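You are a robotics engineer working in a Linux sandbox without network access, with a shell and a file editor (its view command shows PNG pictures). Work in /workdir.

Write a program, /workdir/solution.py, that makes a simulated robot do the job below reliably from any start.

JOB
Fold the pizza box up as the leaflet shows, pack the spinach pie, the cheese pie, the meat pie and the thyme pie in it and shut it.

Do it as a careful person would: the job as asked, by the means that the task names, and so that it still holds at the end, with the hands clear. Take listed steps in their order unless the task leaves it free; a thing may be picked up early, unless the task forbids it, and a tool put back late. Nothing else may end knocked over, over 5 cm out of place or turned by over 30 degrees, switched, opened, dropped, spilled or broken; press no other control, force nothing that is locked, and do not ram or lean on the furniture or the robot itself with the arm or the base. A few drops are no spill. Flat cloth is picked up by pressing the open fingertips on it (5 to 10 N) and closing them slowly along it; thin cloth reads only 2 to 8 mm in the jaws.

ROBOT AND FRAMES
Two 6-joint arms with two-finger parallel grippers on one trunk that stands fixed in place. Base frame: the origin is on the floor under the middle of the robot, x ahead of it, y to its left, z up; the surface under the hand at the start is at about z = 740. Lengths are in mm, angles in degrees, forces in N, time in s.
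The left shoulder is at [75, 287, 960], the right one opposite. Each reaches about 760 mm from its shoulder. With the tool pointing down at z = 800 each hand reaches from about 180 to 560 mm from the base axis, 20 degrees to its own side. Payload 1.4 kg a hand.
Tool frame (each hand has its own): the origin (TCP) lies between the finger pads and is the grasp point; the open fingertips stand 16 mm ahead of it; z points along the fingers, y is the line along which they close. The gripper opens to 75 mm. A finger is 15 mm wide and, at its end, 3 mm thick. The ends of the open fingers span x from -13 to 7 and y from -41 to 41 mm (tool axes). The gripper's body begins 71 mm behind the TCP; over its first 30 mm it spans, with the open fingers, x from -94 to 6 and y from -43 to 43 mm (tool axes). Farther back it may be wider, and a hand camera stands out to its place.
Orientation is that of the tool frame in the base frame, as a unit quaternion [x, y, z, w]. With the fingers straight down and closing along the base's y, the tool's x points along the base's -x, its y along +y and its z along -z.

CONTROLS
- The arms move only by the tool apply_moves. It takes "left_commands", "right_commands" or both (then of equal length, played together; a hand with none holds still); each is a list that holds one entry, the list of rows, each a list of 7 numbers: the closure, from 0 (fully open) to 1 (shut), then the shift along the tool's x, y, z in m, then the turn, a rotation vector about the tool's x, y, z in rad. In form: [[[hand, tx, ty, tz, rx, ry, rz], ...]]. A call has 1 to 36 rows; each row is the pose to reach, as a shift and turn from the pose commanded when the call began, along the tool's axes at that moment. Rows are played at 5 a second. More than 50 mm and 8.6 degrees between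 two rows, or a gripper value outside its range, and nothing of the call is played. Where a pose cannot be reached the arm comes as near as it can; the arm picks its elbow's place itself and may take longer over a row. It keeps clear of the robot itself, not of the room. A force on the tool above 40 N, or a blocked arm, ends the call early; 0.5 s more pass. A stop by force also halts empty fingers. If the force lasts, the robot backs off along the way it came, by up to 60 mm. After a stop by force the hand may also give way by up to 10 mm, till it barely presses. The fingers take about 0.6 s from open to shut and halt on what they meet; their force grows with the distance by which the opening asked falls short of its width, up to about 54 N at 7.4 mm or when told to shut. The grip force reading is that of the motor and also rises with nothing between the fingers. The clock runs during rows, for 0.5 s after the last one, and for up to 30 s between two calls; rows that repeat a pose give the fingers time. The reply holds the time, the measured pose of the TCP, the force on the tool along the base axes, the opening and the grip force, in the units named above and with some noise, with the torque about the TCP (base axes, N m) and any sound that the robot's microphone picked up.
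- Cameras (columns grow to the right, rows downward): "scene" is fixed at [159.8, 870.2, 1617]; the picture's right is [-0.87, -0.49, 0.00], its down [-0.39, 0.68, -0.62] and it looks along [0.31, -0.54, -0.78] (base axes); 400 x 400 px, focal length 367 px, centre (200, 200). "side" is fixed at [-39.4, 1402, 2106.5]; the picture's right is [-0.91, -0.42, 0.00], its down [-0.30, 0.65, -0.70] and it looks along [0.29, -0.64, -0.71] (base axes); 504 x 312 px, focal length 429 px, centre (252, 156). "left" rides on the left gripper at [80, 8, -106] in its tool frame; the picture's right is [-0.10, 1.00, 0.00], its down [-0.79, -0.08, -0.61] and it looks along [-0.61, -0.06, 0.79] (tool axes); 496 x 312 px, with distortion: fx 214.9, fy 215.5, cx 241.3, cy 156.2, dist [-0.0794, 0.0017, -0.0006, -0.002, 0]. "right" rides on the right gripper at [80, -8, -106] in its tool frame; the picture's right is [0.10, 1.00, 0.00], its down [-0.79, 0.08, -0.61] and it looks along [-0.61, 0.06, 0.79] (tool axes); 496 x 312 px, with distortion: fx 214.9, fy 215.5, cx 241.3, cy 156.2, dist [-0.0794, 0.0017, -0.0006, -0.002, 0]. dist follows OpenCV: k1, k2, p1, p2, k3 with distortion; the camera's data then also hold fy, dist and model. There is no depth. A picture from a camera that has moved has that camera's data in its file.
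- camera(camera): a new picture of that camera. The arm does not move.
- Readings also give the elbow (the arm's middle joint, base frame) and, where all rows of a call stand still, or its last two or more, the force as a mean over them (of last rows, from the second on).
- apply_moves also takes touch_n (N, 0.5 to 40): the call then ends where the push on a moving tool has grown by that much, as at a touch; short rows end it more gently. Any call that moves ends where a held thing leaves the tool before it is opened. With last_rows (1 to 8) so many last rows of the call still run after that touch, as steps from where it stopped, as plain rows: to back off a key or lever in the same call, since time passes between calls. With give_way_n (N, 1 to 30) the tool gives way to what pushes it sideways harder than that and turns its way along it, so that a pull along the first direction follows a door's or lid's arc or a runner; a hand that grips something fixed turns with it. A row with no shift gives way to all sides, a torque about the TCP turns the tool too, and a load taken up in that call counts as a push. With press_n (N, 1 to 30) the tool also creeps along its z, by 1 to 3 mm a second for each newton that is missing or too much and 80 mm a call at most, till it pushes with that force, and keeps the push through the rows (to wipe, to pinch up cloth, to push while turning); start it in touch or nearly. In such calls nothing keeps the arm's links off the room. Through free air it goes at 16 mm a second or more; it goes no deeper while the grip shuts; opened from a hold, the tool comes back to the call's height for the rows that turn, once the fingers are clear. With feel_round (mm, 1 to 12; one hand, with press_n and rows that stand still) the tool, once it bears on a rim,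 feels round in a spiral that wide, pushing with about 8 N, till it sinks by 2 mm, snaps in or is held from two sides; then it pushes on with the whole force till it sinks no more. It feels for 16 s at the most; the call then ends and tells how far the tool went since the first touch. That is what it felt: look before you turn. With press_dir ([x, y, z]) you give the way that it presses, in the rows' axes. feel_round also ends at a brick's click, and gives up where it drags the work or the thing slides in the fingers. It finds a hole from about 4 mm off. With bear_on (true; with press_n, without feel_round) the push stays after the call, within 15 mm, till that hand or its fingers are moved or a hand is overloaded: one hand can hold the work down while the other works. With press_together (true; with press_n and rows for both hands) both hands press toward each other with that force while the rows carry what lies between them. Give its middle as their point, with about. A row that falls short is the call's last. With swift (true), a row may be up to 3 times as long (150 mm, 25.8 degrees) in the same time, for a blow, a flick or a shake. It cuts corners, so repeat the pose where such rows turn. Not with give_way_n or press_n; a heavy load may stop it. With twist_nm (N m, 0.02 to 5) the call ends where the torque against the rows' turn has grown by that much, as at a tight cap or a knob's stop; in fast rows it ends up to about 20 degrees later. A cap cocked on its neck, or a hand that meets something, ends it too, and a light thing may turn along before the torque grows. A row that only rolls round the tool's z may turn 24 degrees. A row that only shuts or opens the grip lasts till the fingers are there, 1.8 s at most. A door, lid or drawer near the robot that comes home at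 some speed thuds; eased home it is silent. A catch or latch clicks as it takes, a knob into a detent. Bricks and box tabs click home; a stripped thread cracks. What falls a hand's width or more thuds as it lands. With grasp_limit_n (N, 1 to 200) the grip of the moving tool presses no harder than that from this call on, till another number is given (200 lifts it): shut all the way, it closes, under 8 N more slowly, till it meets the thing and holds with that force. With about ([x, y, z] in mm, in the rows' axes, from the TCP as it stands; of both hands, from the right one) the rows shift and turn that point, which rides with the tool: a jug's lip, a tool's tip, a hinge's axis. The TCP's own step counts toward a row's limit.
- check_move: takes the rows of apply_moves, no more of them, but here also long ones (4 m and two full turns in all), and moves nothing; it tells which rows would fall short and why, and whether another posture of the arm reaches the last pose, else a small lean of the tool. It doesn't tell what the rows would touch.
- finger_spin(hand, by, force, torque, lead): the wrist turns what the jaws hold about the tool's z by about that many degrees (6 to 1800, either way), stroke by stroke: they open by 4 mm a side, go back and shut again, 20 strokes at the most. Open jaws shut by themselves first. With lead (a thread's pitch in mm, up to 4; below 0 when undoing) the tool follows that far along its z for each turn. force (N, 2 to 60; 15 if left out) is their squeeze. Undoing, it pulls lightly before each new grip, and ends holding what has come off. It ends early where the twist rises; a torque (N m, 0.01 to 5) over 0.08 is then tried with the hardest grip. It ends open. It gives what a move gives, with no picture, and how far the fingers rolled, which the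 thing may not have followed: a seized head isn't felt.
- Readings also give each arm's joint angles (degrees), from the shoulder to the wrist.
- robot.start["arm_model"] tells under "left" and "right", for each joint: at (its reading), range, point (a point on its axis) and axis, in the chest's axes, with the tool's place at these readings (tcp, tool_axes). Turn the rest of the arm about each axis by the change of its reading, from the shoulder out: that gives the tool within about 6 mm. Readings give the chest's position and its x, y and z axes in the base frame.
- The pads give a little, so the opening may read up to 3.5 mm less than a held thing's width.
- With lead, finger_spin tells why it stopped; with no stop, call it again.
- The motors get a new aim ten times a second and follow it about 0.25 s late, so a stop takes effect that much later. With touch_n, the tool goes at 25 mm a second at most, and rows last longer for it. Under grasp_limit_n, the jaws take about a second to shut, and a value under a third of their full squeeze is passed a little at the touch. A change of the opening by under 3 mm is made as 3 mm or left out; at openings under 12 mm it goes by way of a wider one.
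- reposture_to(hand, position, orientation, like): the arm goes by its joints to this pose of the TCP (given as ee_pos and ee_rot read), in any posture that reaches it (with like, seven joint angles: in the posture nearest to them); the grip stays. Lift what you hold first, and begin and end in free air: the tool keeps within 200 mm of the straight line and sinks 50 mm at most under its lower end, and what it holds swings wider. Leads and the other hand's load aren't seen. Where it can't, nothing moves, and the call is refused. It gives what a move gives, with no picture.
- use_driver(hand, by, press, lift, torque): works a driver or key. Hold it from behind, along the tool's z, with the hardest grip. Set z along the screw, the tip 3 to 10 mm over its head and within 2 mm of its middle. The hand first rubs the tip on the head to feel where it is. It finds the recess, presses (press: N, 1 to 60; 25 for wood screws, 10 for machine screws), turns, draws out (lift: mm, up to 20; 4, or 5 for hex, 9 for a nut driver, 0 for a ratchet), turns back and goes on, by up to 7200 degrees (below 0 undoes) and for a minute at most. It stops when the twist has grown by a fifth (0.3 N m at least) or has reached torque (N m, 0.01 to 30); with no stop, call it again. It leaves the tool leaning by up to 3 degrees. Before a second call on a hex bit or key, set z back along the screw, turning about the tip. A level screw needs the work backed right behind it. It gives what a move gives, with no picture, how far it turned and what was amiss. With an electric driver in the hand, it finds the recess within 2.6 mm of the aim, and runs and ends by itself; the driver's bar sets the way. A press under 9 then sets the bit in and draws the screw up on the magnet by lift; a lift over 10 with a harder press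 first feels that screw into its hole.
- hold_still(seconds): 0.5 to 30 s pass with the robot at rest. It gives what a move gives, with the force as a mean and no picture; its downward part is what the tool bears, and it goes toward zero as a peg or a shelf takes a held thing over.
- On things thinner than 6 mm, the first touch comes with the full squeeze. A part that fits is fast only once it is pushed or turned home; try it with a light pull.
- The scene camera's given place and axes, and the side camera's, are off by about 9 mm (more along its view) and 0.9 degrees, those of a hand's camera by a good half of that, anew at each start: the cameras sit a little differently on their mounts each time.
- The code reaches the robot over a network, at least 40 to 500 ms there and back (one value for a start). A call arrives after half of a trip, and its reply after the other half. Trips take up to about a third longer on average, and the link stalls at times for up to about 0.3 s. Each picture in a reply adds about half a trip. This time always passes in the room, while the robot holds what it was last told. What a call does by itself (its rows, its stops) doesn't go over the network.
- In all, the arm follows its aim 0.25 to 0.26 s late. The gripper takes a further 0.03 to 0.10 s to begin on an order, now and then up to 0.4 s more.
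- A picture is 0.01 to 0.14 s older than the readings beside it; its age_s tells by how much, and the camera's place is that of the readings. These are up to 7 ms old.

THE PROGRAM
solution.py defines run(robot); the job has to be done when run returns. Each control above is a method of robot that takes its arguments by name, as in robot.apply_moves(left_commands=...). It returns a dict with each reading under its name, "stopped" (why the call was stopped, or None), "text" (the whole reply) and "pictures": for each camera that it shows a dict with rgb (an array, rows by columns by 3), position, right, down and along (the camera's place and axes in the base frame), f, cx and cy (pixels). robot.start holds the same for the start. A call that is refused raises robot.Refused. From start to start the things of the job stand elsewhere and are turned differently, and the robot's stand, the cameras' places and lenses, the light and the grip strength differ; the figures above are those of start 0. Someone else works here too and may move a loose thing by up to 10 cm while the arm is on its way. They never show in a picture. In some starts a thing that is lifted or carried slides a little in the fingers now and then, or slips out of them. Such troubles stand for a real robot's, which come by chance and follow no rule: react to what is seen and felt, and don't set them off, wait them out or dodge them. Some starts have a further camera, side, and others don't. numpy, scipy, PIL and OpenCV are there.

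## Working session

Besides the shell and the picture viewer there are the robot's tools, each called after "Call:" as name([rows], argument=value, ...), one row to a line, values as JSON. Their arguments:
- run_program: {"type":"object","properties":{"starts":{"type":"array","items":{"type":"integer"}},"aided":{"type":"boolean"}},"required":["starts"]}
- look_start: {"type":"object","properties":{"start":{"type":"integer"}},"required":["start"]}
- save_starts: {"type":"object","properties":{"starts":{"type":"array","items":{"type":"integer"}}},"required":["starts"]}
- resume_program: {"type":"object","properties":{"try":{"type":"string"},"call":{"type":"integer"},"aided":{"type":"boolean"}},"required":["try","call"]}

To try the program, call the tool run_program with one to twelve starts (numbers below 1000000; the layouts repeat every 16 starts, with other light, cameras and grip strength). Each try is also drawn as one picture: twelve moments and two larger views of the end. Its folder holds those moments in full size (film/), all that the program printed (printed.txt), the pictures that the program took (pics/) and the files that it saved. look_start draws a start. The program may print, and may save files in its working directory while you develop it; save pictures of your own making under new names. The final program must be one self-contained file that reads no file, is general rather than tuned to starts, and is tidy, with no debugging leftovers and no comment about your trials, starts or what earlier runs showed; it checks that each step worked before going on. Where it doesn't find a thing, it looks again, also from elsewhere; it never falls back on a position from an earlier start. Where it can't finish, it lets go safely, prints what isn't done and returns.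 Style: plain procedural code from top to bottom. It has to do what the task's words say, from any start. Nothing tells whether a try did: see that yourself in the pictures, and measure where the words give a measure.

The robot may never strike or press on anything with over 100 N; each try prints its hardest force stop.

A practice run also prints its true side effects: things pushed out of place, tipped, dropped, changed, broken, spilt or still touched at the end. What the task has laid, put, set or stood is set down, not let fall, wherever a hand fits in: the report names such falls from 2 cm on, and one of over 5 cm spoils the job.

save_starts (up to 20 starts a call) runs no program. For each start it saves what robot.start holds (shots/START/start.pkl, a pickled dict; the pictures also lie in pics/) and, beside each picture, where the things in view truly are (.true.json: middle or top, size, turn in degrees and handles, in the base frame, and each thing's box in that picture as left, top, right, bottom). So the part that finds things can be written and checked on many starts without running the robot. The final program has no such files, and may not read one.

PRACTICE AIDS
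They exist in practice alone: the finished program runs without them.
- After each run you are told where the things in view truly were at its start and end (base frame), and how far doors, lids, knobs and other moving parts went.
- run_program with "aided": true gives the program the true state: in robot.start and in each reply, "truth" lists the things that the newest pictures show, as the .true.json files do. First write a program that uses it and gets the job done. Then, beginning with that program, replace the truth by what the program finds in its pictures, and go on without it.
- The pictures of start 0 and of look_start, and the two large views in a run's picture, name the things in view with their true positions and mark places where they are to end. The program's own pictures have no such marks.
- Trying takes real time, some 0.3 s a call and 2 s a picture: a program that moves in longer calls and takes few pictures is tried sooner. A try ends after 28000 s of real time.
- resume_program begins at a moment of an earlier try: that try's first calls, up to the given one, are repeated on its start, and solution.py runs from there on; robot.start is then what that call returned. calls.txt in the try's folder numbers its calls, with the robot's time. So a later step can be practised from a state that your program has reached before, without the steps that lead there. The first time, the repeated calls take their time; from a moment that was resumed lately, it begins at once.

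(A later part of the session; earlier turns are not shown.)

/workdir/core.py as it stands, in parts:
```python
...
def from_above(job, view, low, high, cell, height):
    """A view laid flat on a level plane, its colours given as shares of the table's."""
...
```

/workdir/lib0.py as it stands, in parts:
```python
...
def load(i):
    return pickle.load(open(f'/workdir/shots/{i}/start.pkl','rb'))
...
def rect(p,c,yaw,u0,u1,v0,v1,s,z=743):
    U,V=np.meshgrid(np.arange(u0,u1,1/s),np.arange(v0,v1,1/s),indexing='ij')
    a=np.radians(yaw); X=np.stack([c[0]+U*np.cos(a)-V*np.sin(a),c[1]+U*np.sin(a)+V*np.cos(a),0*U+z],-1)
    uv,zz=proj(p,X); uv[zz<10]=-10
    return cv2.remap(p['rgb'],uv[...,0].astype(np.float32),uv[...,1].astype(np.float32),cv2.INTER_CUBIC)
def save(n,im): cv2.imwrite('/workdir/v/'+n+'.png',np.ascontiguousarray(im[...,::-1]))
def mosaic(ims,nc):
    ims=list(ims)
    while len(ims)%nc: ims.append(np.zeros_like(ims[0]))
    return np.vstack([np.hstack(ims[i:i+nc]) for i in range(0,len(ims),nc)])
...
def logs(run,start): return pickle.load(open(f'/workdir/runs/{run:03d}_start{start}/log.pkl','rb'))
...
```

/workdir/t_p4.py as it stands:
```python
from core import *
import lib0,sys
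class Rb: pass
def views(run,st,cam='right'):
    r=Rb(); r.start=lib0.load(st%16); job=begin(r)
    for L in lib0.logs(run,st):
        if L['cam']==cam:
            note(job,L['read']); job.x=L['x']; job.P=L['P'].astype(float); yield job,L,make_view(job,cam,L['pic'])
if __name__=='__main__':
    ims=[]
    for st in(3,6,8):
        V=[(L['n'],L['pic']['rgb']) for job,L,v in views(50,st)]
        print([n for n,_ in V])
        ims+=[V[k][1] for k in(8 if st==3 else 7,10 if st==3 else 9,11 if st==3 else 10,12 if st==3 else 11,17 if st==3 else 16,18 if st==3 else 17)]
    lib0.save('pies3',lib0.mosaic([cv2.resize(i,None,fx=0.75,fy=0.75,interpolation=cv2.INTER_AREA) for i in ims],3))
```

Call:
run_program(starts=[9,13,6,3], aided=true)

```text
start 9: the program ran to its end; ended at 1179 s after 1064 calls; force stops 0; side effects: none; picture: runs/052_start9/film.png
truly, at the start (base frame, mm): pizza box middle [359.0, 180.0, 741.0], turned 1.0 degrees; spinach pie middle [542.0, -238.0, 754.0], turned 141.0 degrees; pizza box inside top [359.0, 182.0, 743.0], turned 1.0 degrees; cheese pie middle [427.0, -247.0, 753.0], turned -47.0 degrees; meat pie middle [489.0, -181.0, 753.0], turned 132.0 degrees; thyme pie middle [484.0, -300.0, 753.0], turned 145.0 degrees; pizza box left front ear middle [237.0, 51.0, 741.0], turned to -0.0 degrees (shut 90.0, open 0.0); pizza box front wall middle [360.0, 52.0, 741.0], turned to -0.0 degrees (shut 90.0, open 0.0); pizza box wall top middle [361.0, 22.0, 741.0], turned to -0.0 degrees (shut 90.0, open 0.0); pizza box inner wall middle [361.0, -7.0, 741.0], turned to 0.0 degrees (shut 90.0, open 0.0); pizza box left side middle [236.0, 179.0, 741.0], turned to 0.0 degrees (shut 90.0, open 0.0); pizza box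 right front ear middle [483.0, 54.0, 741.0], turned to -0.0 degrees (shut 90.0, open 0.0); red tin middle [410.0, -830.0, 760.0], turned -96.0 degrees; pizza box left back ear middle [235.0, 307.0, 741.0], turned to 0.0 degrees (shut 90.0, open 0.0); pizza box right side middle [482.0, 181.0, 741.0], turned to 0.0 degrees (shut 90.0, open 0.0); pizza box back wall middle [358.0, 308.0, 741.0], turned to -0.0 degrees (shut 90.0, open 0.0)
truly, at the end (base frame, mm): pizza box middle [378.0, 130.0, 741.0], turned 10.0 degrees; spinach pie middle [409.0, 164.0, 753.0], turned 176.0 degrees; pizza box inside top [378.0, 132.0, 743.0], turned 10.0 degrees; cheese pie middle [334.0, 160.0, 752.0], turned 8.0 degrees; meat pie middle [417.0, 99.0, 752.0], turned 129.0 degrees; thyme pie middle [345.0, 86.0, 752.0], turned -160.0 degrees; pizza box lid flap middle [318.0, 463.0, 810.0], turned to 87.4 degrees (shut 90.0, open 0.0); pizza box right lid wing middle [426.0, 388.0, 799.0], turned to 89.2 degrees (shut 90.0, open 0.0); pizza box lid middle [335.0, 371.0, 777.0], turned to -21.8 degrees (shut 90.0, open 0.0); pizza box left lid wing middle [244.0, 356.0, 799.0], turned to 88.0 degrees (shut 90.0, open 0.0); pizza box back wall middle [356.0, 253.0, 754.0], turned to 28.2 degrees (shut 90.0, open 0.0); pizza box right back ear middle [427.0, 241.0, 769.0], turned to 84.9 degrees (shut 90.0, open 0.0); pizza box left back ear middle [294.0, 218.0, 768.0], turned to 84.6 degrees (shut 90.0, open 0.0); small baking tin middle [486.0, -241.0, 746.0], turned 137.0 degrees; pizza box right side middle [474.0, 147.0, 768.0], turned to 88.7 degrees (shut 90.0, open 0.0); pizza box left side middle [283.0, 113.0, 768.0], turned to 89.7 degrees (shut 90.0, open 0.0)
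truly, parts that move: pizza box left front ear turns from 90 (shut) to 0 (open) degrees: -0 at the start, -4.7 to 145.6 on the way, 89.6 at the end; pizza box front wall turns from 90 (shut) to 0 (open) degrees: -0 at the start, -1.4 to 90.6 on the way, 89.5 at the end; pizza box wall top turns from 90 (shut) to 0 (open) degrees: -0 at the start, -0.3 to 98.5 on the way, 80.7 at the end; pizza box inner wall turns from 90 (shut) to 0 (open) degrees: 0 at the start, 0 to 109.8 on the way, 98.5 at the end; pizza box left side turns from 90 (shut) to 0 (open) degrees: 0 at the start, 0 to 137.8 on the way, 89.7 at the end; pizza box right front ear turns from 90 (shut) to 0 (open) degrees: -0 at the start, -14.7 to 145.1 on the way, 89.6 at the end; pizza box left back ear turns from 90 (shut) to 0 (open) degrees: 0 at the start, -4.9 to 144.5 on the way, 84.6 at the end; pizza box right side turns from 90 (shut) to 0 (open) degrees: 0 at the start, 0 to 144.4 on the way, 88.7 at the end
6.    0.]
cheese take 0 16 [-3.  1.  0.] 0.85 put 55 16 [-42.  34.]
   touch -2.0
   held 42.5 4.9 -> 42.5
   see cheese [341.1 147.9] 0.65 0.72 0.28 0.14 [341.1 148.9   0. ]
   packed [-41.8  35. ] [([334.0, 160.0, 752.0], 0)]
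   see meat [ 492. -249.] 0.34 -0.17 0.72 0.80 [ 497. -190.   44.]
meat take 44 16 [-3.  0.  0.] 0.91 put 40 16 [ 30. -38.]
   touch -2.0
   held 44.8 4.0 -> 44.8
   see meat [424.7  89.7] 0.69 0.64 0.54 0.15 [423.7  88.7  36. ]
   packed [ 28.8 -38.8] [([417.0, 99.0, 752.0], 0)]
   see thyme [ 492. -251.] 0.14 -0.23 0.04 0.79 [ 489. -309.    0.]
thyme take 0 10 [1. 0. 0.] 0.80 put 55 10 [-42. -38.]
   touch -2.4
   held 45.6 2.3 -> 45.6
   see thyme [353.8  77. ] 0.70 0.36 0.26 0.22 [353.8  78.    0. ]
   see thyme [ 492. -251.] -1.00 -0.38 -1.00 -0.44 [ 606. -325.    0.]
   see thyme [388.5 121.9] 0.71 0.44 0.48 0.36 [353.5  76.9   0. ]
   see thyme [440.2 -64.6] 0.10 0.21 -0.02 0.13 [331.2   6.4   0. ]
   see thyme [ 492. -371.] -0.62 -0.21 -0.32 0.14 [ 515. -492.    0.]
   see thyme [ 372. -251.] -1.00 -0.38 -1.00 -0.46 [ 454. -139.    0.]
   see thyme [ 612. -251.] -1.00 -0.36 -1.00 -0.43 [ 742. -329.    0.]
   see thyme [ 492. -131.] -1.00 -0.39 -1.00 -0.43 [ 620. -171.    0.]
FAILED pack the pies the thyme pie is not to be found ['pack_pies', 'pack_pie', 'see_pie']
== kept 1016 failed
#1022 backed off est [386.8 122.   10. ] fs=90 ns=92 ffe=85 nfe=85 fbe=84 nbe=85 front=91 top=81 inner=98 back=16 lid=-5 fw=92 nw=89 flap=89 sh 0.89
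      T: flap=87 fw=89 lid=-21 nw=88 back=28 fbe=84 nbe=84 fs=88 ns=89 | [378, 130, 741] 10 tilt 0
   see thyme [ 492. -249.] -1.00 -0.37 -1.00 -0.43 [ 612. -325.    0.]
   see thyme [ 492. -249.] -1.00 -0.38 -1.00 -0.43 [ 616. -327.    0.]
   see thyme [386.8 122. ] 0.71 0.47 0.50 0.35 [352.8  76.    0. ]
   see thyme [439.4 -63.5] 0.10 0.21 0.00 0.13 [331.4   6.5   0. ]
   see thyme [ 492. -369.] -0.70 -0.22 -0.55 0.06 [ 575. -490.    0.]
   see thyme [ 372. -249.] -1.00 -0.38 -1.00 -0.45 [ 452. -133.    0.]
   see thyme [ 612. -249.] -1.00 -0.37 -1.00 -0.42 [ 742. -331.    0.]
   see thyme [ 492. -129.] -1.00 -0.39 -1.00 -0.43 [362.   1.   0.]
FAILED pack the pies the thyme pie is not to be found ['pack_pies', 'pack_pie', 'see_pie']
== kept 1056 failed
#1062 backed off est [387.  122.7  10. ] fs=90 ns=92 ffe=85 nfe=85 fbe=84 nbe=85 front=91 top=81 inner=98 back=17 lid=-7 fw=92 nw=89 flap=89 sh 0.91
      T: flap=87 fw=89 lid=-21 nw=88 back=28 fbe=84 nbe=84 fs=88 ns=89 | [378, 130, 741] 10 tilt 0

start 13: the program ran to its end; ended at 800 s after 633 calls; force stops 0; side effects: none; picture: runs/052_start13/film.png
truly, at the start (base frame, mm): pizza box middle [506.0, 153.0, 741.0], turned 3.0 degrees; spinach pie middle [376.0, -278.0, 754.0], turned -66.0 degrees; pizza box inside top [506.0, 155.0, 743.0], turned 3.0 degrees; cheese pie middle [482.0, -323.0, 753.0], turned 106.0 degrees; meat pie middle [398.0, -353.0, 753.0], turned -75.0 degrees; thyme pie middle [456.0, -249.0, 753.0], turned -62.0 degrees; pizza box left front ear middle [391.0, 19.0, 741.0], turned to -0.0 degrees (shut 90.0, open 0.0); pizza box left side middle [383.0, 146.0, 741.0], turned to 0.0 degrees (shut 90.0, open 0.0); pizza box left back ear middle [376.0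, 273.0, 741.0], turned to 0.0 degrees (shut 90.0, open 0.0); pizza box front wall middle [513.0, 25.0, 741.0], turned to -0.0 degrees (shut 90.0, open 0.0); pizza box wall top middle [515.0, -5.0, 741.0], turned to -0.0 degrees (shut 90.0, open 0.0); pizza box inner wall middle [517.0, -34.0, 741.0], turned to 0.0 degrees (shut 90.0, open 0.0); pizza box back wall middle [498.0, 281.0, 741.0], turned to -0.0 degrees (shut 90.0, open 0.0); small baking tin middle [427.0, -301.0, 746.0], turned -70.0 degrees; pizza box left lid wing middle [378.0, 401.0, 741.0], turned to 0.0 degrees (shut 90.0, open 0.0); pizza box right front ear middle [636.0, 33.0, 741.0], turned to -0.0 degrees (shut 90.0, open 0.0)
truly, at the end (base frame, mm): pizza box middle [407.0, 118.0, 741.0], turned 6.0 degrees; spinach pie middle [376.0, -278.0, 754.0], turned -66.0 degrees; pizza box inside top [406.0, 120.0, 743.0], turned 6.0 degrees; cheese pie middle [482.0, -323.0, 753.0], turned 106.0 degrees; meat pie middle [398.0, -353.0, 753.0], turned -75.0 degrees; thyme pie middle [456.0, -249.0, 753.0], turned -62.0 degrees; pizza box lid middle [382.0, 368.0, 742.0], turned to -0.1 degrees (shut 90.0, open 0.0); pizza box lid flap middle [370.0, 486.0, 742.0], turned to 0.0 degrees (shut 90.0, open 0.0); pizza box left lid wing middle [269.0, 360.0, 742.0], turned to 0.4 degrees (shut 90.0, open 0.0); small baking tin middle [427.0, -301.0, 746.0], turned -70.0 degrees; pizza box right lid wing middle [494.0, 383.0, 742.0], turned to 0.7 degrees (shut 90.0, open 0.0); pizza box left back ear middle [317.0, 210.0, 777.0], turned to 84.7 degrees (shut 90.0, open 0.0); pizza box back wall middle [394.0, 246.0, 742.0], turned to 0.1 degrees (shut 90.0, open 0.0); pizza box right back ear middle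 [464.0, 225.0, 769.0], turned to 84.8 degrees (shut 90.0, open 0.0); pizza box left side middle [300.0, 107.0, 766.0], turned to 67.4 degrees (shut 90.0, open 0.0); pizza box right side middle [503.0, 127.0, 768.0], turned to 88.8 degrees (shut 90.0, open 0.0)
truly, parts that move: pizza box left front ear turns from 90 (shut) to 0 (open) degrees: -0 at the start, -1.5 to 145.6 on the way, 85.7 at the end; pizza box left side turns from 90 (shut) to 0 (open) degrees: 0 at the start, 0 to 117.7 on the way, 67.4 at the end; pizza box left back ear turns from 90 (shut) to 0 (open) degrees: 0 at the start, -0.4 to 144.3 on the way, 84.7 at the end; pizza box front wall turns from 90 (shut) to 0 (open) degrees: -0 at the start, -1.3 to 90.5 on the way, 48.7 at the end; pizza box wall top turns from 90 (shut) to 0 (open) degrees: -0 at the start, -0.3 to 98.3 on the way, 56.4 at the end; pizza box inner wall turns from 90 (shut) to 0 (open) degrees: 0 at the start, 0 to 73 on the way, 40.1 at the end; pizza box back wall turns from 90 (shut) to 0 (open) degrees: -0 at the start, -1.6 to 2.7 on the way, 0.1 at the end; pizza box left lid wing turns from 90 (shut) to 0 (open) degrees: 0 at the start, 0 to 0.6 on the way, 0.4 at the end
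5 nfe=88
#519 plan [-101.6   85.5] 56 tip [   1.1 -100.8   92. ] lag [ 1 -4  2] F [-1 -2  0] op 55.8 T: front=86 top=6 inner=5 ns=91 fs=87 ffe=89 nfe=90
#523 plan [-70.6  67.5] 56 tip [  1.8 -69.   74.9] lag [ 6  3 21] F [ 0 -2  5] op 56.1 T: front=90 top=44 inner=13 ns=91 fs=87 ffe=90 nfe=90
   #525 row 12 (right hand): the held thing left the tool
#529 plan [-73.6  10.5] 30 tip [  2.8 -68.8  32. ] lag [ 3 -2 29] F [ 0 -2  9] op 29.1 T: front=90 top=98 inner=38 ns=91 fs=90 ffe=90 nfe=90
#533 plan [-92.6  10.5] 10 tip [  3.1 -82.4  30.3] lag [ 2  2 18] F [ 1 -1  7] op 16.5 T: front=89 top=92 inner=70 ns=91 fs=90 ffe=90 nfe=90
== kept 533 down
#537 squeezed tip [  3.2 -82.5  30.3] lag [ 2  1 18] F [ 0 -2  7] op 16.2 T: front=89 top=90 inner=73 ns=91 fs=90 ffe=90 nfe=90
   fit ('scene',) 0.77/0 0.74/-7784 0.91/5365
FAILED roll the front wall over the front wall's tabs are not home ['fold_front']
== kept 549 failed
#555 backed off est [390.3 124.    6. ] fs=90 ns=89 ffe=86 nfe=86 fbe=84 nbe=86 front=54 top=53 inner=43 sh 0.93
      T: nbe=84 fbe=84 ns=67 fs=88 | [405, 118, 741] 6 tilt 0
   fit ('left',) 0.84/0 0.85/-145 0.84/-159
roll (-22, -1, 15) 5.39630786946236
#589 under (-22, -1, 15) tip [  20.5 -204.1    4.2] lag [-3 -4 -4] F [0 0 0] op 0.0 T: front=51 top=56 inner=40 ns=91 fs=88 ffe=86 nfe=88
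#593 plan [-154.6   79.7] 0 tip [  19.  -149.9   80.2] lag [-2 -3 -5] F [0 0 0] op 0.0 T: front=51 top=56 inner=40 ns=91 fs=88 ffe=86 nfe=88
#597 plan [-101.6   85.5] 56 tip [ 19.7 -99.7  90.1] lag [-2 -4  0] F [-1  0  0] op 55.8 T: front=51 top=56 inner=40 ns=91 fs=88 ffe=86 nfe=88
#601 plan [-70.6  67.5] 56 tip [ 20.6 -71.7  90.2] lag [ 7  1 37] F [-4 -5 12] op 55.5 T: front=64 top=78 inner=35 ns=91 fs=89 ffe=96 nfe=89
#605 plan [-73.6  10.5] 30 tip [ 36.4 -51.3  54.5] lag [17 15 50] F [-3 -2 14] op 30.3 T: front=79 top=74 inner=37 ns=91 fs=92 ffe=110 nfe=89
#609 plan [-92.6  10.5] 10 tip [ 38.2 -70.7  53.1] lag [14 15 40] F [-1  0 12] op 10.2 T: front=80 top=72 inner=39 ns=91 fs=92 ffe=109 nfe=89
== kept 609 down
#613 squeezed tip [ 38.8 -80.1  52. ] lag [14 11 40] F [-1  0 11] op 0.0 T: front=79 top=71 inner=41 ns=91 fs=92 ffe=108 nfe=89
   fit ('scene',) 0.76/0 0.75/-7063 0.91/5502
FAILED roll the front wall over the front wall's tabs are not home ['fold_front']
== kept 625 failed
#631 backed off est [392.4 123.2   6. ] fs=90 ns=89 ffe=86 nfe=86 fbe=84 nbe=86 front=51 top=51 inner=45 sh 0.93
      T: fw=0 nbe=84 fbe=84 ns=67 fs=88 | [407, 118, 741] 6 tilt 0

start 6: the program ran to its end; ended at 494 s after 456 calls; force stops 0; side effects: pie sheet was pushed out of place; picture: runs/052_start6/film.png
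truly, at the start (base frame, mm): pizza box middle [338.0, 367.0, 741.0], turned 17.0 degrees; spinach pie middle [380.0, -98.0, 754.0], turned 47.0 degrees; pizza box inside top [338.0, 368.0, 743.0], turned 17.0 degrees; cheese pie middle [380.0, 18.0, 753.0], turned -141.0 degrees; meat pie middle [441.0, -48.0, 753.0], turned 38.0 degrees; thyme pie middle [323.0, -35.0, 753.0], turned 51.0 degrees; pizza box left front ear middle [258.0, 209.0, 741.0], turned to -0.0 degrees (shut 90.0, open 0.0); pizza box front wall middle [376.0, 244.0, 741.0], turned to -0.0 degrees (shut 90.0, open 0.0); pizza box wall top middle [385.0, 215.0, 741.0], turned to -0.0 degrees (shut 90.0, open 0.0); pizza box left side middle [221.0, 331.0, 741.0], turned to 0.0 degrees (shut 90.0, open 0.0); pizza box inner wall middle [393.0, 187.0, 741.0], turned to -0.0 degrees (shut 90.0, open 0.0); small baking tin middle [382.0, -42.0, 746.0], turned 43.0 degrees; pizza box right front ear middle [493.0, 281.0, 741.0], turned to -0.0 degrees (shut 90.0, open 0.0); pizza box right side middle [456.0, 403.0, 741.0], turned to 0.0 degrees (shut 90.0, open 0.0); pizza box left back ear middle [184.0, 453.0, 741.0], turned to 0.0 degrees (shut 90.0, open 0.0); pizza box back wall middle [301.0, 489.0, 741.0], turned to -0.0 degrees (shut 90.0, open 0.0)
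truly, at the end (base frame, mm): pizza box middle [413.0, 230.0, 742.0], turned 1.0 degrees; spinach pie middle [348.0, -203.0, 754.0], turned 47.0 degrees; pizza box inside top [413.0, 232.0, 743.0], turned 1.0 degrees; cheese pie middle [346.0, -87.0, 753.0], turned -141.0 degrees; meat pie middle [408.0, -153.0, 753.0], turned 39.0 degrees; thyme pie middle [289.0, -141.0, 753.0], turned 51.0 degrees; pizza box left back ear middle [334.0, 329.0, 776.0], turned to 84.7 degrees (shut 90.0, open 0.0); pizza box back wall middle [410.0, 359.0, 742.0], turned to -0.0 degrees (shut 90.0, open 0.0); pizza box left lid wing middle [294.0, 482.0, 742.0], turned to 0.4 degrees (shut 90.0, open 0.0); pizza box lid middle [407.0, 482.0, 741.0], turned to 0.0 degrees (shut 90.0, open 0.0); pizza box right back ear middle [481.0, 333.0, 771.0], turned to 84.8 degrees (shut 90.0, open 0.0); pizza box left side middle [309.0, 228.0, 767.0], turned to 72.1 degrees (shut 90.0, open 0.0); pizza box right lid wing middle [520.0, 488.0, 742.0], turned to 0.8 degrees (shut 90.0, open 0.0); pizza box lid flap middle [404.0, 600.0, 742.0], turned to 0.0 degrees (shut 90.0, open 0.0); pizza box right side middle [513.0, 233.0, 768.0], turned to 83.7 degrees (shut 90.0, open 0.0); small baking tin middle [349.0, -147.0, 746.0], turned 43.0 degrees
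truly, parts that move: pizza box left front ear turns from 90 (shut) to 0 (open) degrees: -0 at the start, -0 to 1.2 on the way, 0.5 at the end; pizza box front wall turns from 90 (shut) to 0 (open) degrees: -0 at the start, -0.3 to 1 on the way, 0 at the end; pizza box wall top turns from 90 (shut) to 0 (open) degrees: -0 at the start, -0.2 to 0.1 on the way, -0.1 at the end; pizza box left side turns from 90 (shut) to 0 (open) degrees: 0 at the start, 0 to 125.2 on the way, 72.1 at the end; pizza box inner wall turns from 90 (shut) to 0 (open) degrees: -0 at the start, -0 to 0.3 on the way, 0.1 at the end; pizza box right front ear turns from 90 (shut) to 0 (open) degrees: -0 at the start, -14.4 to 0.5 on the way, -1.2 at the end; pizza box right side turns from 90 (shut) to 0 (open) degrees: 0 at the start, 0 to 143.8 on the way, 83.7 at the end; pizza box left back ear turns from 90 (shut) to 0 (open) degrees: 0 at the start, -0.4 to 145 on the way, 84.7 at the end
== kept 25 0 t=25
tray [382. -42.  42.] end -342.0 goal [ 342. -152.   42.]
   slide (180, -1, 0, 0) [ 342. -152.   42.] [382. -42.  41.] 0.62
   touch -2.2
== kept 91 1 t=94
  #112 fs pinch 0,1 tilt 40/45 op 0.0 true 6 -> est 6 true 6 at [339.3 365.1  15.9] sh 0.84
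  #146 fs pinch 0,1 tilt 44/45 op 48.2 true 54 -> est 23 true 25 at [337.1 365.1  15.8] sh 0.84
  #178 fs stand 84,1 tilt 63/62 op 4.6 true 144 -> est 85 true 84 at [336.7 364.9  15. ] sh 0.83
shift ('far side', 40, 1) [398. 230.   2.] [396.7 232.4   1.8]
  #231 ns pinch 30,1 tilt 45/45 op 49.2 true 49 -> est 18 true 23 at [398.6 232.1   1.9] sh 0.96
  #267 ns pinch 30,1 tilt 45/45 op 35.8 true 81   fit ('scene',) 0.86/0 0.86/-248 0.97/2
 -> est 41 true 43 at [401.8 231.9   1.8] sh 0.97
  #301 ns stand 30,1 tilt 36/37 op 2.2 true 125  #306 ns parted 30,1 tilt 32/37 op 13.2 true 109  #309 ns pressed 30,1 tilt 34/37 op 12.7 true 112 -> est 73 true 72 at [417.8 228.9   1.7] sh 0.97
#326 raise the side walls est [417.8 228.9   1.7] fs=85 ns=73 ffe=-2 nfe=1 fbe=-3 sh 0.97
      T: fs=82 ns=72 fbe=-4 ffe=-1 | [416, 235, 742] 2 tilt 0
== kept 328 2 t=343
near back ear (-1, 0) 2.4 nbe=145.0 ns=90.9
far back ear (1, 0) 2.4 fbe=145.4 fs=90.4
FAILED fold the ears in the far front ear is out of reach ['fold_ears', 'fold_ear']
== kept 399 failed
#413 backed off est [416.2 229.6   1.7] fs=86 ns=74 ffe=-2 nfe=1 fbe=85 nbe=85 sh 1.00
      T: nbe=84 fbe=84 ns=72 fw=0 fs=83 | [415, 233, 742] 2 tilt 0
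FAILED fold the ears in the far front ear is out of reach ['fold_ears', 'fold_ear']
== kept 444 failed
#454 backed off est [413.9 225.5   1.2] fs=86 ns=74 ffe=-2 nfe=1 fbe=86 nbe=85 fw=1 sh 1.00
      T: nbe=84 fbe=84 ns=72 fw=0 fs=83 | [413, 230, 742] 1 tilt 0

start 3: the program ran to its end; ended at 880 s after 911 calls; force stops 0; side effects: pie box on the floor; pie sheet was pushed out of place; picture: runs/052_start3/film.png
truly, at the start (base frame, mm): pizza box middle [456.0, 164.0, 741.0], turned -1.0 degrees; spinach pie middle [664.0, -340.0, 754.0], turned 28.0 degrees; pizza box inside top [456.0, 166.0, 743.0], turned -1.0 degrees; cheese pie middle [701.0, -231.0, 753.0], turned -160.0 degrees; meat pie middle [738.0, -313.0, 753.0], turned 19.0 degrees; thyme pie middle [630.0, -262.0, 753.0], turned 32.0 degrees; pizza box left front ear middle [332.0, 38.0, 741.0], turned to -0.0 degrees (shut 90.0, open 0.0); pizza box left side middle [333.0, 166.0, 741.0], turned to -0.0 degrees (shut 90.0, open 0.0); pizza box front wall middle [455.0, 36.0, 741.0], turned to -0.0 degrees (shut 90.0, open 0.0); pizza box wall top middle [454.0, 6.0, 741.0], turned to -0.0 degrees (shut 90.0, open 0.0); pizza box inner wall middle [454.0, -23.0, 741.0], turned to 0.0 degrees (shut 90.0, open 0.0); pizza box left back ear middle [335.0, 294.0, 741.0], turned to 0.0 degrees (shut 90.0, open 0.0); pizza box back wall middle [458.0, 293.0, 741.0], turned to -0.0 degrees (shut 90.0, open 0.0); pizza box right front ear middle [578.0, 35.0, 741.0], turned to -0.0 degrees (shut 90.0, open 0.0); pizza box right side middle [579.0, 163.0, 741.0], turned to 0.0 degrees (shut 90.0, open 0.0); red tin middle [560.0, -830.0, 760.0], turned -96.0 degrees
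truly, at the end (base frame, mm): pizza box middle [429.0, 280.0, 2.0], turned -9.0 degrees; spinach pie middle [586.0, -347.0, 754.0], turned 28.0 degrees; pizza box inside top [429.0, 281.0, 3.0], turned -9.0 degrees; cheese pie middle [622.0, -237.0, 753.0], turned -159.0 degrees; meat pie middle [660.0, -319.0, 753.0], turned 19.0 degrees; thyme pie middle [551.0, -269.0, 753.0], turned 33.0 degrees; small baking tin middle [605.0, -293.0, 746.0], turned 25.0 degrees
truly, parts that move: pizza box left front ear turns from 90 (shut) to 0 (open) degrees: -0 at the start, -1.6 to 144.8 on the way, 89.6 at the end; pizza box left side turns from 90 (shut) to 0 (open) degrees: -0 at the start, -0 to 117.9 on the way, 89 at the end; pizza box front wall turns from 90 (shut) to 0 (open) degrees: -0 at the start, -1.5 to 90.5 on the way, 89.6 at the end; pizza box wall top turns from 90 (shut) to 0 (open) degrees: -0 at the start, -0.3 to 85.8 on the way, 79.3 at the end; pizza box inner wall turns from 90 (shut) to 0 (open) degrees: 0 at the start, 0 to 109.5 on the way, 99.7 at the end; pizza box left back ear turns from 90 (shut) to 0 (open) degrees: 0 at the start, 0 to 144.9 on the way, 83.6 at the end; pizza box back wall turns from 90 (shut) to 0 (open) degrees: -0 at the start, -4.2 to 2.9 on the way, -4.2 at the end; pizza box right front ear turns from 90 (shut) to 0 (open) degrees: -0 at the start, -25.5 to 145.7 on the way, 89.6 at the end
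eezed tip [  3.7 -89.6  16.8] lag [ 2 -1  5] F [ 0 -1  1] op 8.5 T: front=90 top=72 inner=109 ns=91 fs=88 ffe=90 nfe=90
#571 pushed tip [ -2.9 -91.8   5.6] lag [55 37 77] F [ 4  0 26] op 9.1 T: front=90 top=77 inner=103 ns=91 fs=89 ffe=90 nfe=90
#581 squeezed tip [ -3.3 -91.3   6.6] lag [ -6  -2 -10] F [-1 -1  0] op 8.4 T: front=90 top=78 inner=102 ns=91 fs=89 ffe=90 nfe=90
   #585  heard: click, click
#587 pushed tip [ -8.4 -93.1   0.3] lag [53 38 80] F [ 4  0 25] op 9.0 T: front=90 top=80 inner=100 ns=91 fs=89 ffe=90 nfe=90
#601 roll the front wall over est [385.5 122.5   5.9] fs=90 ns=90 ffe=86 nfe=85 fbe=82 nbe=85 front=90 top=81 inner=98 sh 1.00
      T: top=79 inner=99 front=89 ffe=89 nfe=89 fs=88 ns=91 fbe=83 nbe=84 | [390, 128, 741] 6 tilt 0
== kept 603 4 t=584
shift ('near side', 40, 1) [457. 120.   6.] [457.5 118.9   5.7]
  #645 nw pinch 0,-1 tilt 44/45 op 41.3 true 49 -> est 22 true 23 at [459.4 116.7   5.3] sh 1.00
  #677 nw stand 0,-1 tilt 36/37 op 2.0 true 126  #682 nw parted 0,-1 tilt 36/37 op 13.4 true 127  #685 nw pressed 0,-1 tilt 36/37 op 13.2 true 158 -> est 89 true 88 at [464.9 118.3   4.8] sh 1.00
shift ('near side', 40, 1) [385. 120.   6.] [387.5 120.3   5.7]
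  #742 fw pinch 0,1 tilt 44/45 op 41.4 true 49 -> est 19 true 24 at [386.3 118.3   5.6] sh 0.98
  #774 fw stand 0,1 tilt 48/48 op 2.2 true 138  #779 fw parted 0,1 tilt 45/48 op 13.7 true 138  #782 fw pressed 0,1 tilt 45/48 op 12.6 true 147 -> est 82 true 81 at [381.2 116.9   6.8] sh 0.98
  #818 fw stand 0,1 tilt 48/48 op 2.1 true 138  #823 fw parted 0,1 tilt 45/48 op 12.7 true 155  #826 fw pressed 0,1 tilt 46/48 op 12.5 true 156 -> est 91 true 89 at [377.1 115.6   7.2] sh 0.96
  #866 flap pinch -30,1 tilt 38/45 op 0.0 true 0   #873  heard: thud
   fit ('scene',) 0.03/0 0.03/253 0.03/760
 -> est 38 true nan at [377.4 116.4   8.1] sh 0.03
   fit ('left',) 0.09/0 0.10/8679
FAILED raise the lid's wings and flap the box has moved ['raise_lid_flaps', 'raise_flap', 'stand_flap', 'straddle', 'recheck']
== kept 889 failed
#900 backed off est [ 829.4 -111.3   -6. ] fs=90 ns=92 ffe=86 nfe=85 fbe=83 nbe=85 front=91 top=81 inner=98 fw=91 nw=90 flap=34 sh 0.09
      T:  | [429, 280, 2] -9 tilt 0
FAILED raise the lid's wings and flap no wall to slide the box by is in reach ['raise_lid_flaps', 'shift_box']
== kept 902 failed
#909 backed off est [ 834.2 -111.8   -5.6] fs=90 ns=92 ffe=86 nfe=85 fbe=83 nbe=84 front=91 top=81 inner=98 fw=91 nw=90 flap=33 sh 0.10
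      T:  | [429, 280, 2] -9 tilt 0
```

```bash
cd /workdir && sed -n 1,36p runs/052_start3/printed.txt | cut -c1-200
```

```text
== kept 25 0 t=21
tray [ 674. -296.   25.] end -496.0 goal [ 604. -296.   25.]
   slide (180, -1, 34, 0) [ 604. -296.   25.] [ 678. -288.   27.] 0.45
   touch -4.7
== kept 149 1 t=128
  #168 ns pinch 84,1 tilt 39/40 op 49.3 true 44 -> est 17 true 20 at [458.4 158.4  -0.6] sh 0.96
  #202 ns pinch 84,1 tilt 39/40 op 45.1 true 65 -> est 33 true 34 at [461.4 157.7  -1. ] sh 0.97
  #236 ns stand 84,1 tilt 29/30 op 2.2 true 118 -> est 68 true 66 at [464.9 155.7  -0.8] sh 0.97
shift ('near side', 40, 1) [398. 230.   2.] [400.8 230.    1.2]
  #295 fs pinch 0,1 tilt 45/45 op 47.7 true 48 -> est 19 true 22 at [399.5 229.3   0.9] sh 0.99
  #329 fs stand 30,1 tilt 64/62 op 2.7 true 147 -> est 85 true 85 at [402.6 230.1  -0.1] sh 0.98
#344 raise the side walls est [402.6 230.1  -0.1] fs=85 ns=70 ffe=-10 nfe=-2 fbe=-8 sh 0.98
      T: ns=65 fs=84 ffe=-9 fbe=-9 | [405, 235, 741] 0 tilt 0
== kept 346 2 t=311
near back ear (-1, 0) 2.7 nbe=144.9 ns=90.7
far back ear (1, 0) 2.7 fbe=145.1 fs=90.9
far front ear (1, 28) 2.5 ffe=145.7 fs=88.9
near front ear (-1, 0) 2.4 nfe=144.8 ns=89.6
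#484 fold the ears in est [402.2 230.8  -0.2] fs=87 ns=69 ffe=86 nfe=85 fbe=82 nbe=85 sh 0.99
      T: fbe=84 nbe=84 fs=85 ns=66 ffe=84 nfe=84 | [405, 236, 742] 0 tilt 0
== kept 486 3 t=473
shift ('near side', 40, 1) [385. 120.   6.] [387.5 122.8   5.9]
roll (0, -1, 0) 15.497465691338647
#533 under (0, -1, 0) tip [   1.2 -205.     4.8] lag [-2 -2 -3] F [ 0 -1 -1] op 0.0 T: front=4 top=3 inner=3 ns=92 fs=84 ffe=84 nfe=84
#537 plan [-154.6   79.7] 0 tip [  -2.8 -158.4   76.9] lag [ -3 -11  -8] F [ 0 -3  0] op 0.0 T: front=45 top=9 inner=8 ns=92 fs=84 ffe=84 nfe=88
#541 plan [-101.6   85.5] 56 tip [  -0.8 -102.6   90.2] lag [-1 -6  1] F [-1 -2  1] op 55.7 T: front=85 top=6 inner=5 ns=92 fs=84 ffe=89 nfe=90
#545 plan [-70.6  67.5] 56 tip [  2.1 -71.8  74.8] lag [ 7  1 21] F [-1 -3  5] op 55.9 T: front=90 top=45 inner=13 ns=92 fs=84 ffe=94 nfe=90
   #547 row 12 (right hand): the held thing left the tool
   #549 row 4 (right hand): the held thing left the tool
#553 plan [-73.6  10.5] 30 tip [  4.2 -71.4  17.4] lag [ 4 -4 15] F [-1 -3  4] op 28.1 T: front=89 top=86 inner=68 ns=91 fs=89 ffe=90 nfe=90
   #555 row 7 (right hand): the held thing left the tool
   #557 row 1 (right hand): the held thing left the tool
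#561 plan [-92.6  10.5] 10 tip [  4.  -88.8  17.3] lag [ 3 -1  6] F [4 2 3] op 9.1 T: front=90 top=71 inner=108 ns=91 fs=88 ffe=90 nfe=90
== kept 561 down
#565 squeezed tip [  3.7 -89.6  16.8] lag [ 2 -1  5] F [ 0 -1  1] op 8.5 T: front=90 top=72 inner=109 ns=91 fs=88 ffe=90 nfe=90
#571 pushed tip [ -2.9 -91.8   5.6] lag [55 37 77] F [ 4  0 26] op 9.1 T: front=90 top=77 inner=103 ns=91 fs=89 ffe=90 nfe=90
```

View /workdir/runs/052_start3/film.png

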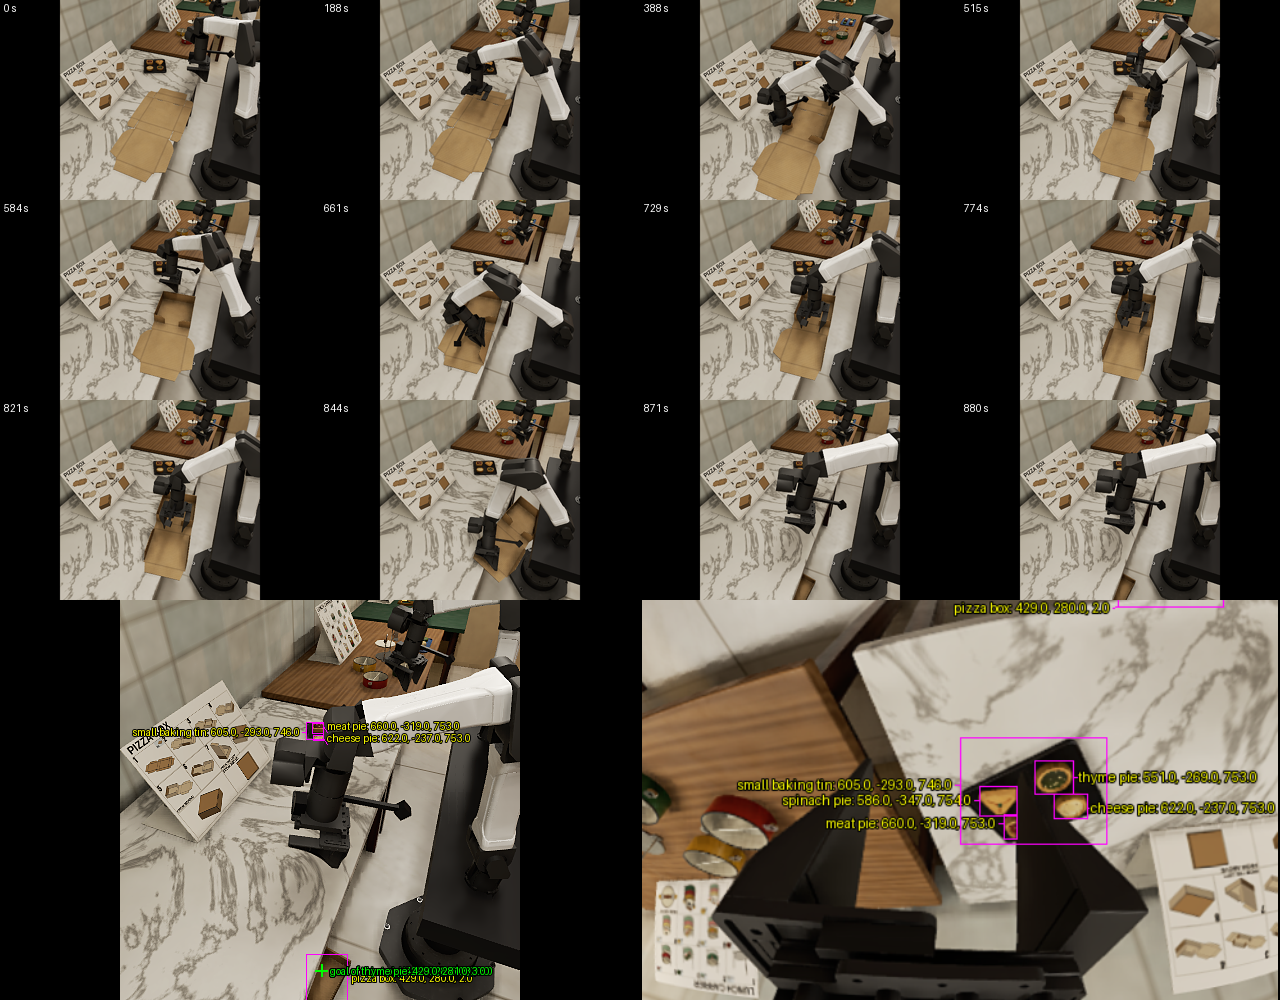

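```bash
cd /workdir && python3 - <<'E'
import lib0,cv2,numpy as np
s=lib0.load(3); p=s['pictures']['scene']
L=[l for l in lib0.logs(52,3) if l['cam']=='scene']
a=lib0.rect(L[-1]['pic'],(0,0),0,200,480,-400,700,0.9,740).copy()
for x in (280,300,320,340): a[int((x-200)*.9),::8]=(255,0,0)
L=lib0.logs(52,13)
ims=[l['pic']['rgb'] for l in L if l['cam']=='right' and l['n'] in (519,523,529,533,537)]+[l['pic']['rgb'] for l in lib0.logs(52,3) if l['cam']=='right' and l['n'] in (545,553,561)]
print(len(ims))
m=lib0.mosaic([i[40:260,110:390] for i in ims],4)
m=cv2.resize(m,None,fx=1.25,fy=1.25,interpolation=cv2.INTER_CUBIC)
out=np.zeros((a.shape[0]+m.shape[0],max(a.shape[1],m.shape[1]),3),np.uint8); out[:a.shape[0],:a.shape[1]]=a; out[a.shape[0]:,:m.shape[1]]=m
lib0.save('a',out)
E
grep -E "plan|under|squeezed|pushed|click|^roll" runs/052_start9/printed.txt runs/052_start13/printed.txt | cut -d/ -f2- | sed 's/printed.txt//' | cut -c5-170 | head -24
```

```text
8
start9/:roll (0, -1, 0) 12.236698092215988
start9/:#440 under (0, -1, 0) tip [   1.3 -204.     4.6] lag [-1 -1 -2] F [ 1  0 -1] op 0.0 T: front=7 top=3 inner=3 ns=92 fs=84 ffe=84 nfe=85
start9/:#444 plan [-154.6   79.7] 0 tip [  -0.5 -156.2   75.9] lag [-1 -9 -9] F [ 0 -2 -1] op 0.0 T: front=49 top=8 inner=7 ns=92 fs=84 ffe=84 nfe=88
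start9/:#448 plan [-101.6   85.5] 56 tip [   0.1 -101.9   90.3] lag [ 0 -5  1] F [-2 -2  0] op 55.5 T: front=88 top=6 inner=5 ns=92 fs=83 ffe=89 nfe=90
start9/:#452 plan [-70.6  67.5] 56 tip [  1.1 -70.2  73.1] lag [ 5  2 20] F [-1 -2  4] op 55.7 T: front=91 top=49 inner=13 ns=92 fs=83 ffe=96 nfe=92
start9/:#458 plan [-73.6  10.5] 30 tip [  1.4 -72.6  31.4] lag [ 1 -6 29] F [-2 -3  8] op 29.1 T: front=90 top=98 inner=40 ns=91 fs=91 ffe=91 nfe=91
start9/:#462 plan [-92.6  10.5] 10 tip [  2.1 -86.3  30.7] lag [ 1 -2 19] F [ 1 -2  7] op 15.5 T: front=89 top=86 inner=78 ns=91 fs=89 ffe=90 nfe=90
start9/:#466 squeezed tip [  2.2 -86.6  30.8] lag [ 1 -2 19] F [ 1 -3  6] op 15.1 T: front=89 top=85 inner=80 ns=91 fs=89 ffe=90 nfe=90
start9/:#472 pushed tip [  1.  -87.2  31.3] lag [0 0 0] F [ 4 -2 31] op 15.1 T: front=89 top=84 inner=82 ns=92 fs=89 ffe=90 nfe=90
start9/:#484 squeezed tip [  1.5 -93.   28.8] lag [-1 -3 -2] F [-1 -1  0] op 8.5 T: front=90 top=70 inner=110 ns=91 fs=88 ffe=90 nfe=90
start9/:   #488  heard: click, click
start9/:#490 pushed tip [ -3.  -95.7  23.1] lag [51 34 81] F [ 3  0 25] op 9.0 T: front=90 top=81 inner=100 ns=91 fs=89 ffe=90 nfe=90
start13/:roll (0, -1, 0) 21.41182506070129
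start13/:#511 under (0, -1, 0) tip [  -0.4 -205.5    3.1] lag [ 0 -1 -2] F [ 1  0 -1] op 0.0 T: front=4 top=2 inner=2 ns=91 fs=88 ffe=85 nfe=85
start13/:#515 plan [-154.6   79.7] 0 tip [  -1.5 -157.8   77.4] lag [ -2 -10  -7] F [ 0 -2 -1] op 0.0 T: front=46 top=9 inner=8 ns=91 fs=88 ffe=85 nfe=88
start13/:#519 plan [-101.6   85.5] 56 tip [   1.1 -100.8   92. ] lag [ 1 -4  2] F [-1 -2  0] op 55.8 T: front=86 top=6 inner=5 ns=91 fs=87 ffe=89 nfe=90
start13/:#523 plan [-70.6  67.5] 56 tip [  1.8 -69.   74.9] lag [ 6  3 21] F [ 0 -2  5] op 56.1 T: front=90 top=44 inner=13 ns=91 fs=87 ffe=90 nfe=90
start13/:#529 plan [-73.6  10.5] 30 tip [  2.8 -68.8  32. ] lag [ 3 -2 29] F [ 0 -2  9] op 29.1 T: front=90 top=98 inner=38 ns=91 fs=90 ffe=90 nfe=90
start13/:#533 plan [-92.6  10.5] 10 tip [  3.1 -82.4  30.3] lag [ 2  2 18] F [ 1 -1  7] op 16.5 T: front=89 top=92 inner=70 ns=91 fs=90 ffe=90 nfe=90
start13/:#537 squeezed tip [  3.2 -82.5  30.3] lag [ 2  1 18] F [ 0 -2  7] op 16.2 T: front=89 top=90 inner=73 ns=91 fs=90 ffe=90 nfe=90
start13/:roll (-22, -1, 15) 5.39630786946236
start13/:#589 under (-22, -1, 15) tip [  20.5 -204.1    4.2] lag [-3 -4 -4] F [0 0 0] op 0.0 T: front=51 top=56 inner=40 ns=91 fs=88 ffe=86 nfe=88
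start13/:#593 plan [-154.6   79.7] 0 tip [  19.  -149.9   80.2] lag [-2 -3 -5] F [0 0 0] op 0.0 T: front=51 top=56 inner=40 ns=91 fs=88 ffe=86 nfe=88
start13/:#597 plan [-101.6   85.5] 56 tip [ 19.7 -99.7  90.1] lag [-2 -4  0] F [-1  0  0] op 55.8 T: front=51 top=56 inner=40 ns=91 fs=88 ffe=86 nfe=88
```

View /workdir/v/a.png

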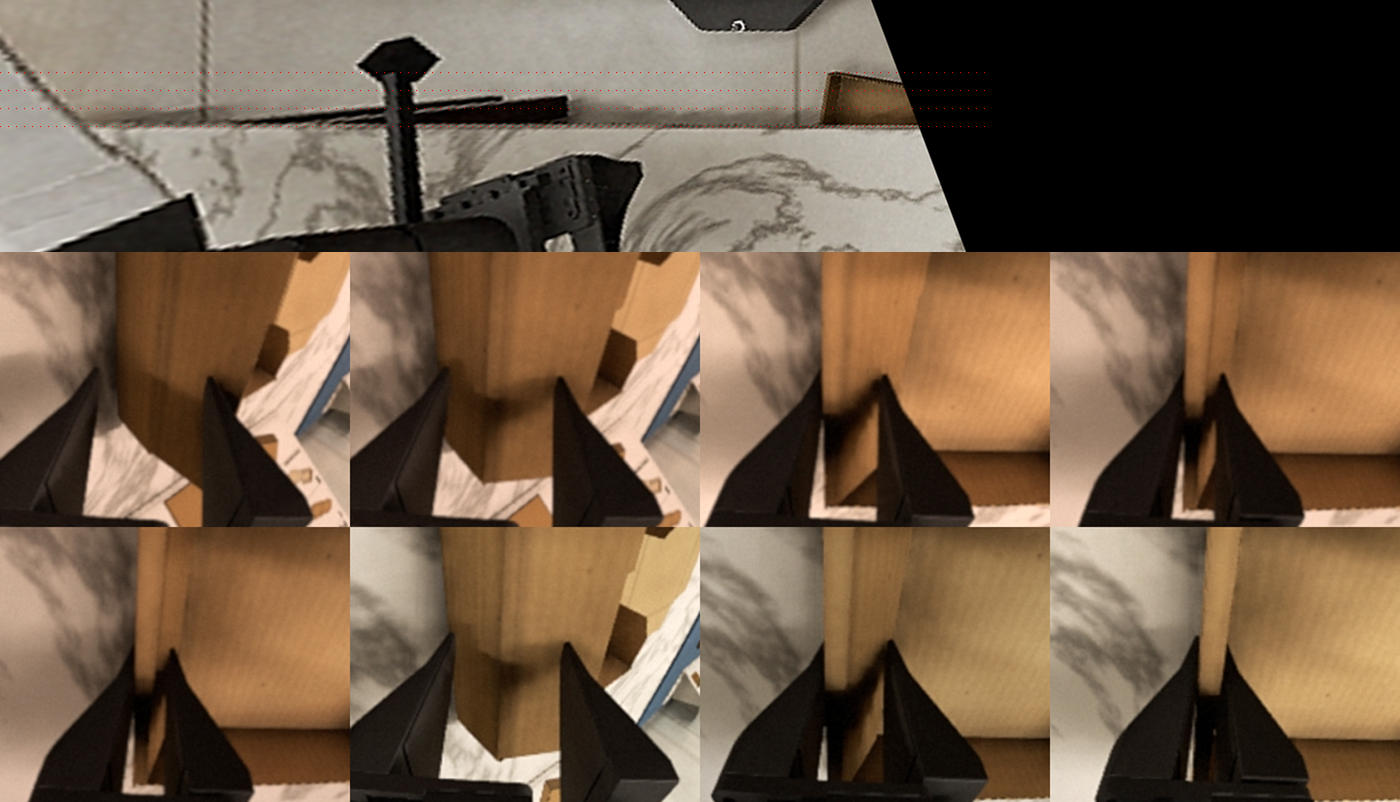

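```bash
cd /workdir && cat > t_p7.py <<'E'
from t_p4 import *
ims=[];k=0
for job,L,v in views(52,9):
    if 820<L['n']<1003:
        box=job.x[:2]
        if np.linalg.norm(v.eye[:2]-box)<230 and v.eye[2]>960:
            plan=from_above(job,v,box-125,box+125,0.8,3)
            ims.append(np.clip(plan.rgb*230,0,255).astype(np.uint8)); print(L['n'],v.eye,v.white)
            last=L['pic']['rgb']
lib0.save('a',lib0.mosaic(ims[:8],4))
E
python3 t_p7.py
```

```text
995 [287.9 -23.1 978.7] [220.9 211.1 202.8]
1001 [297.  -10.3 960.1] [216.7 206.9 198.7]
```

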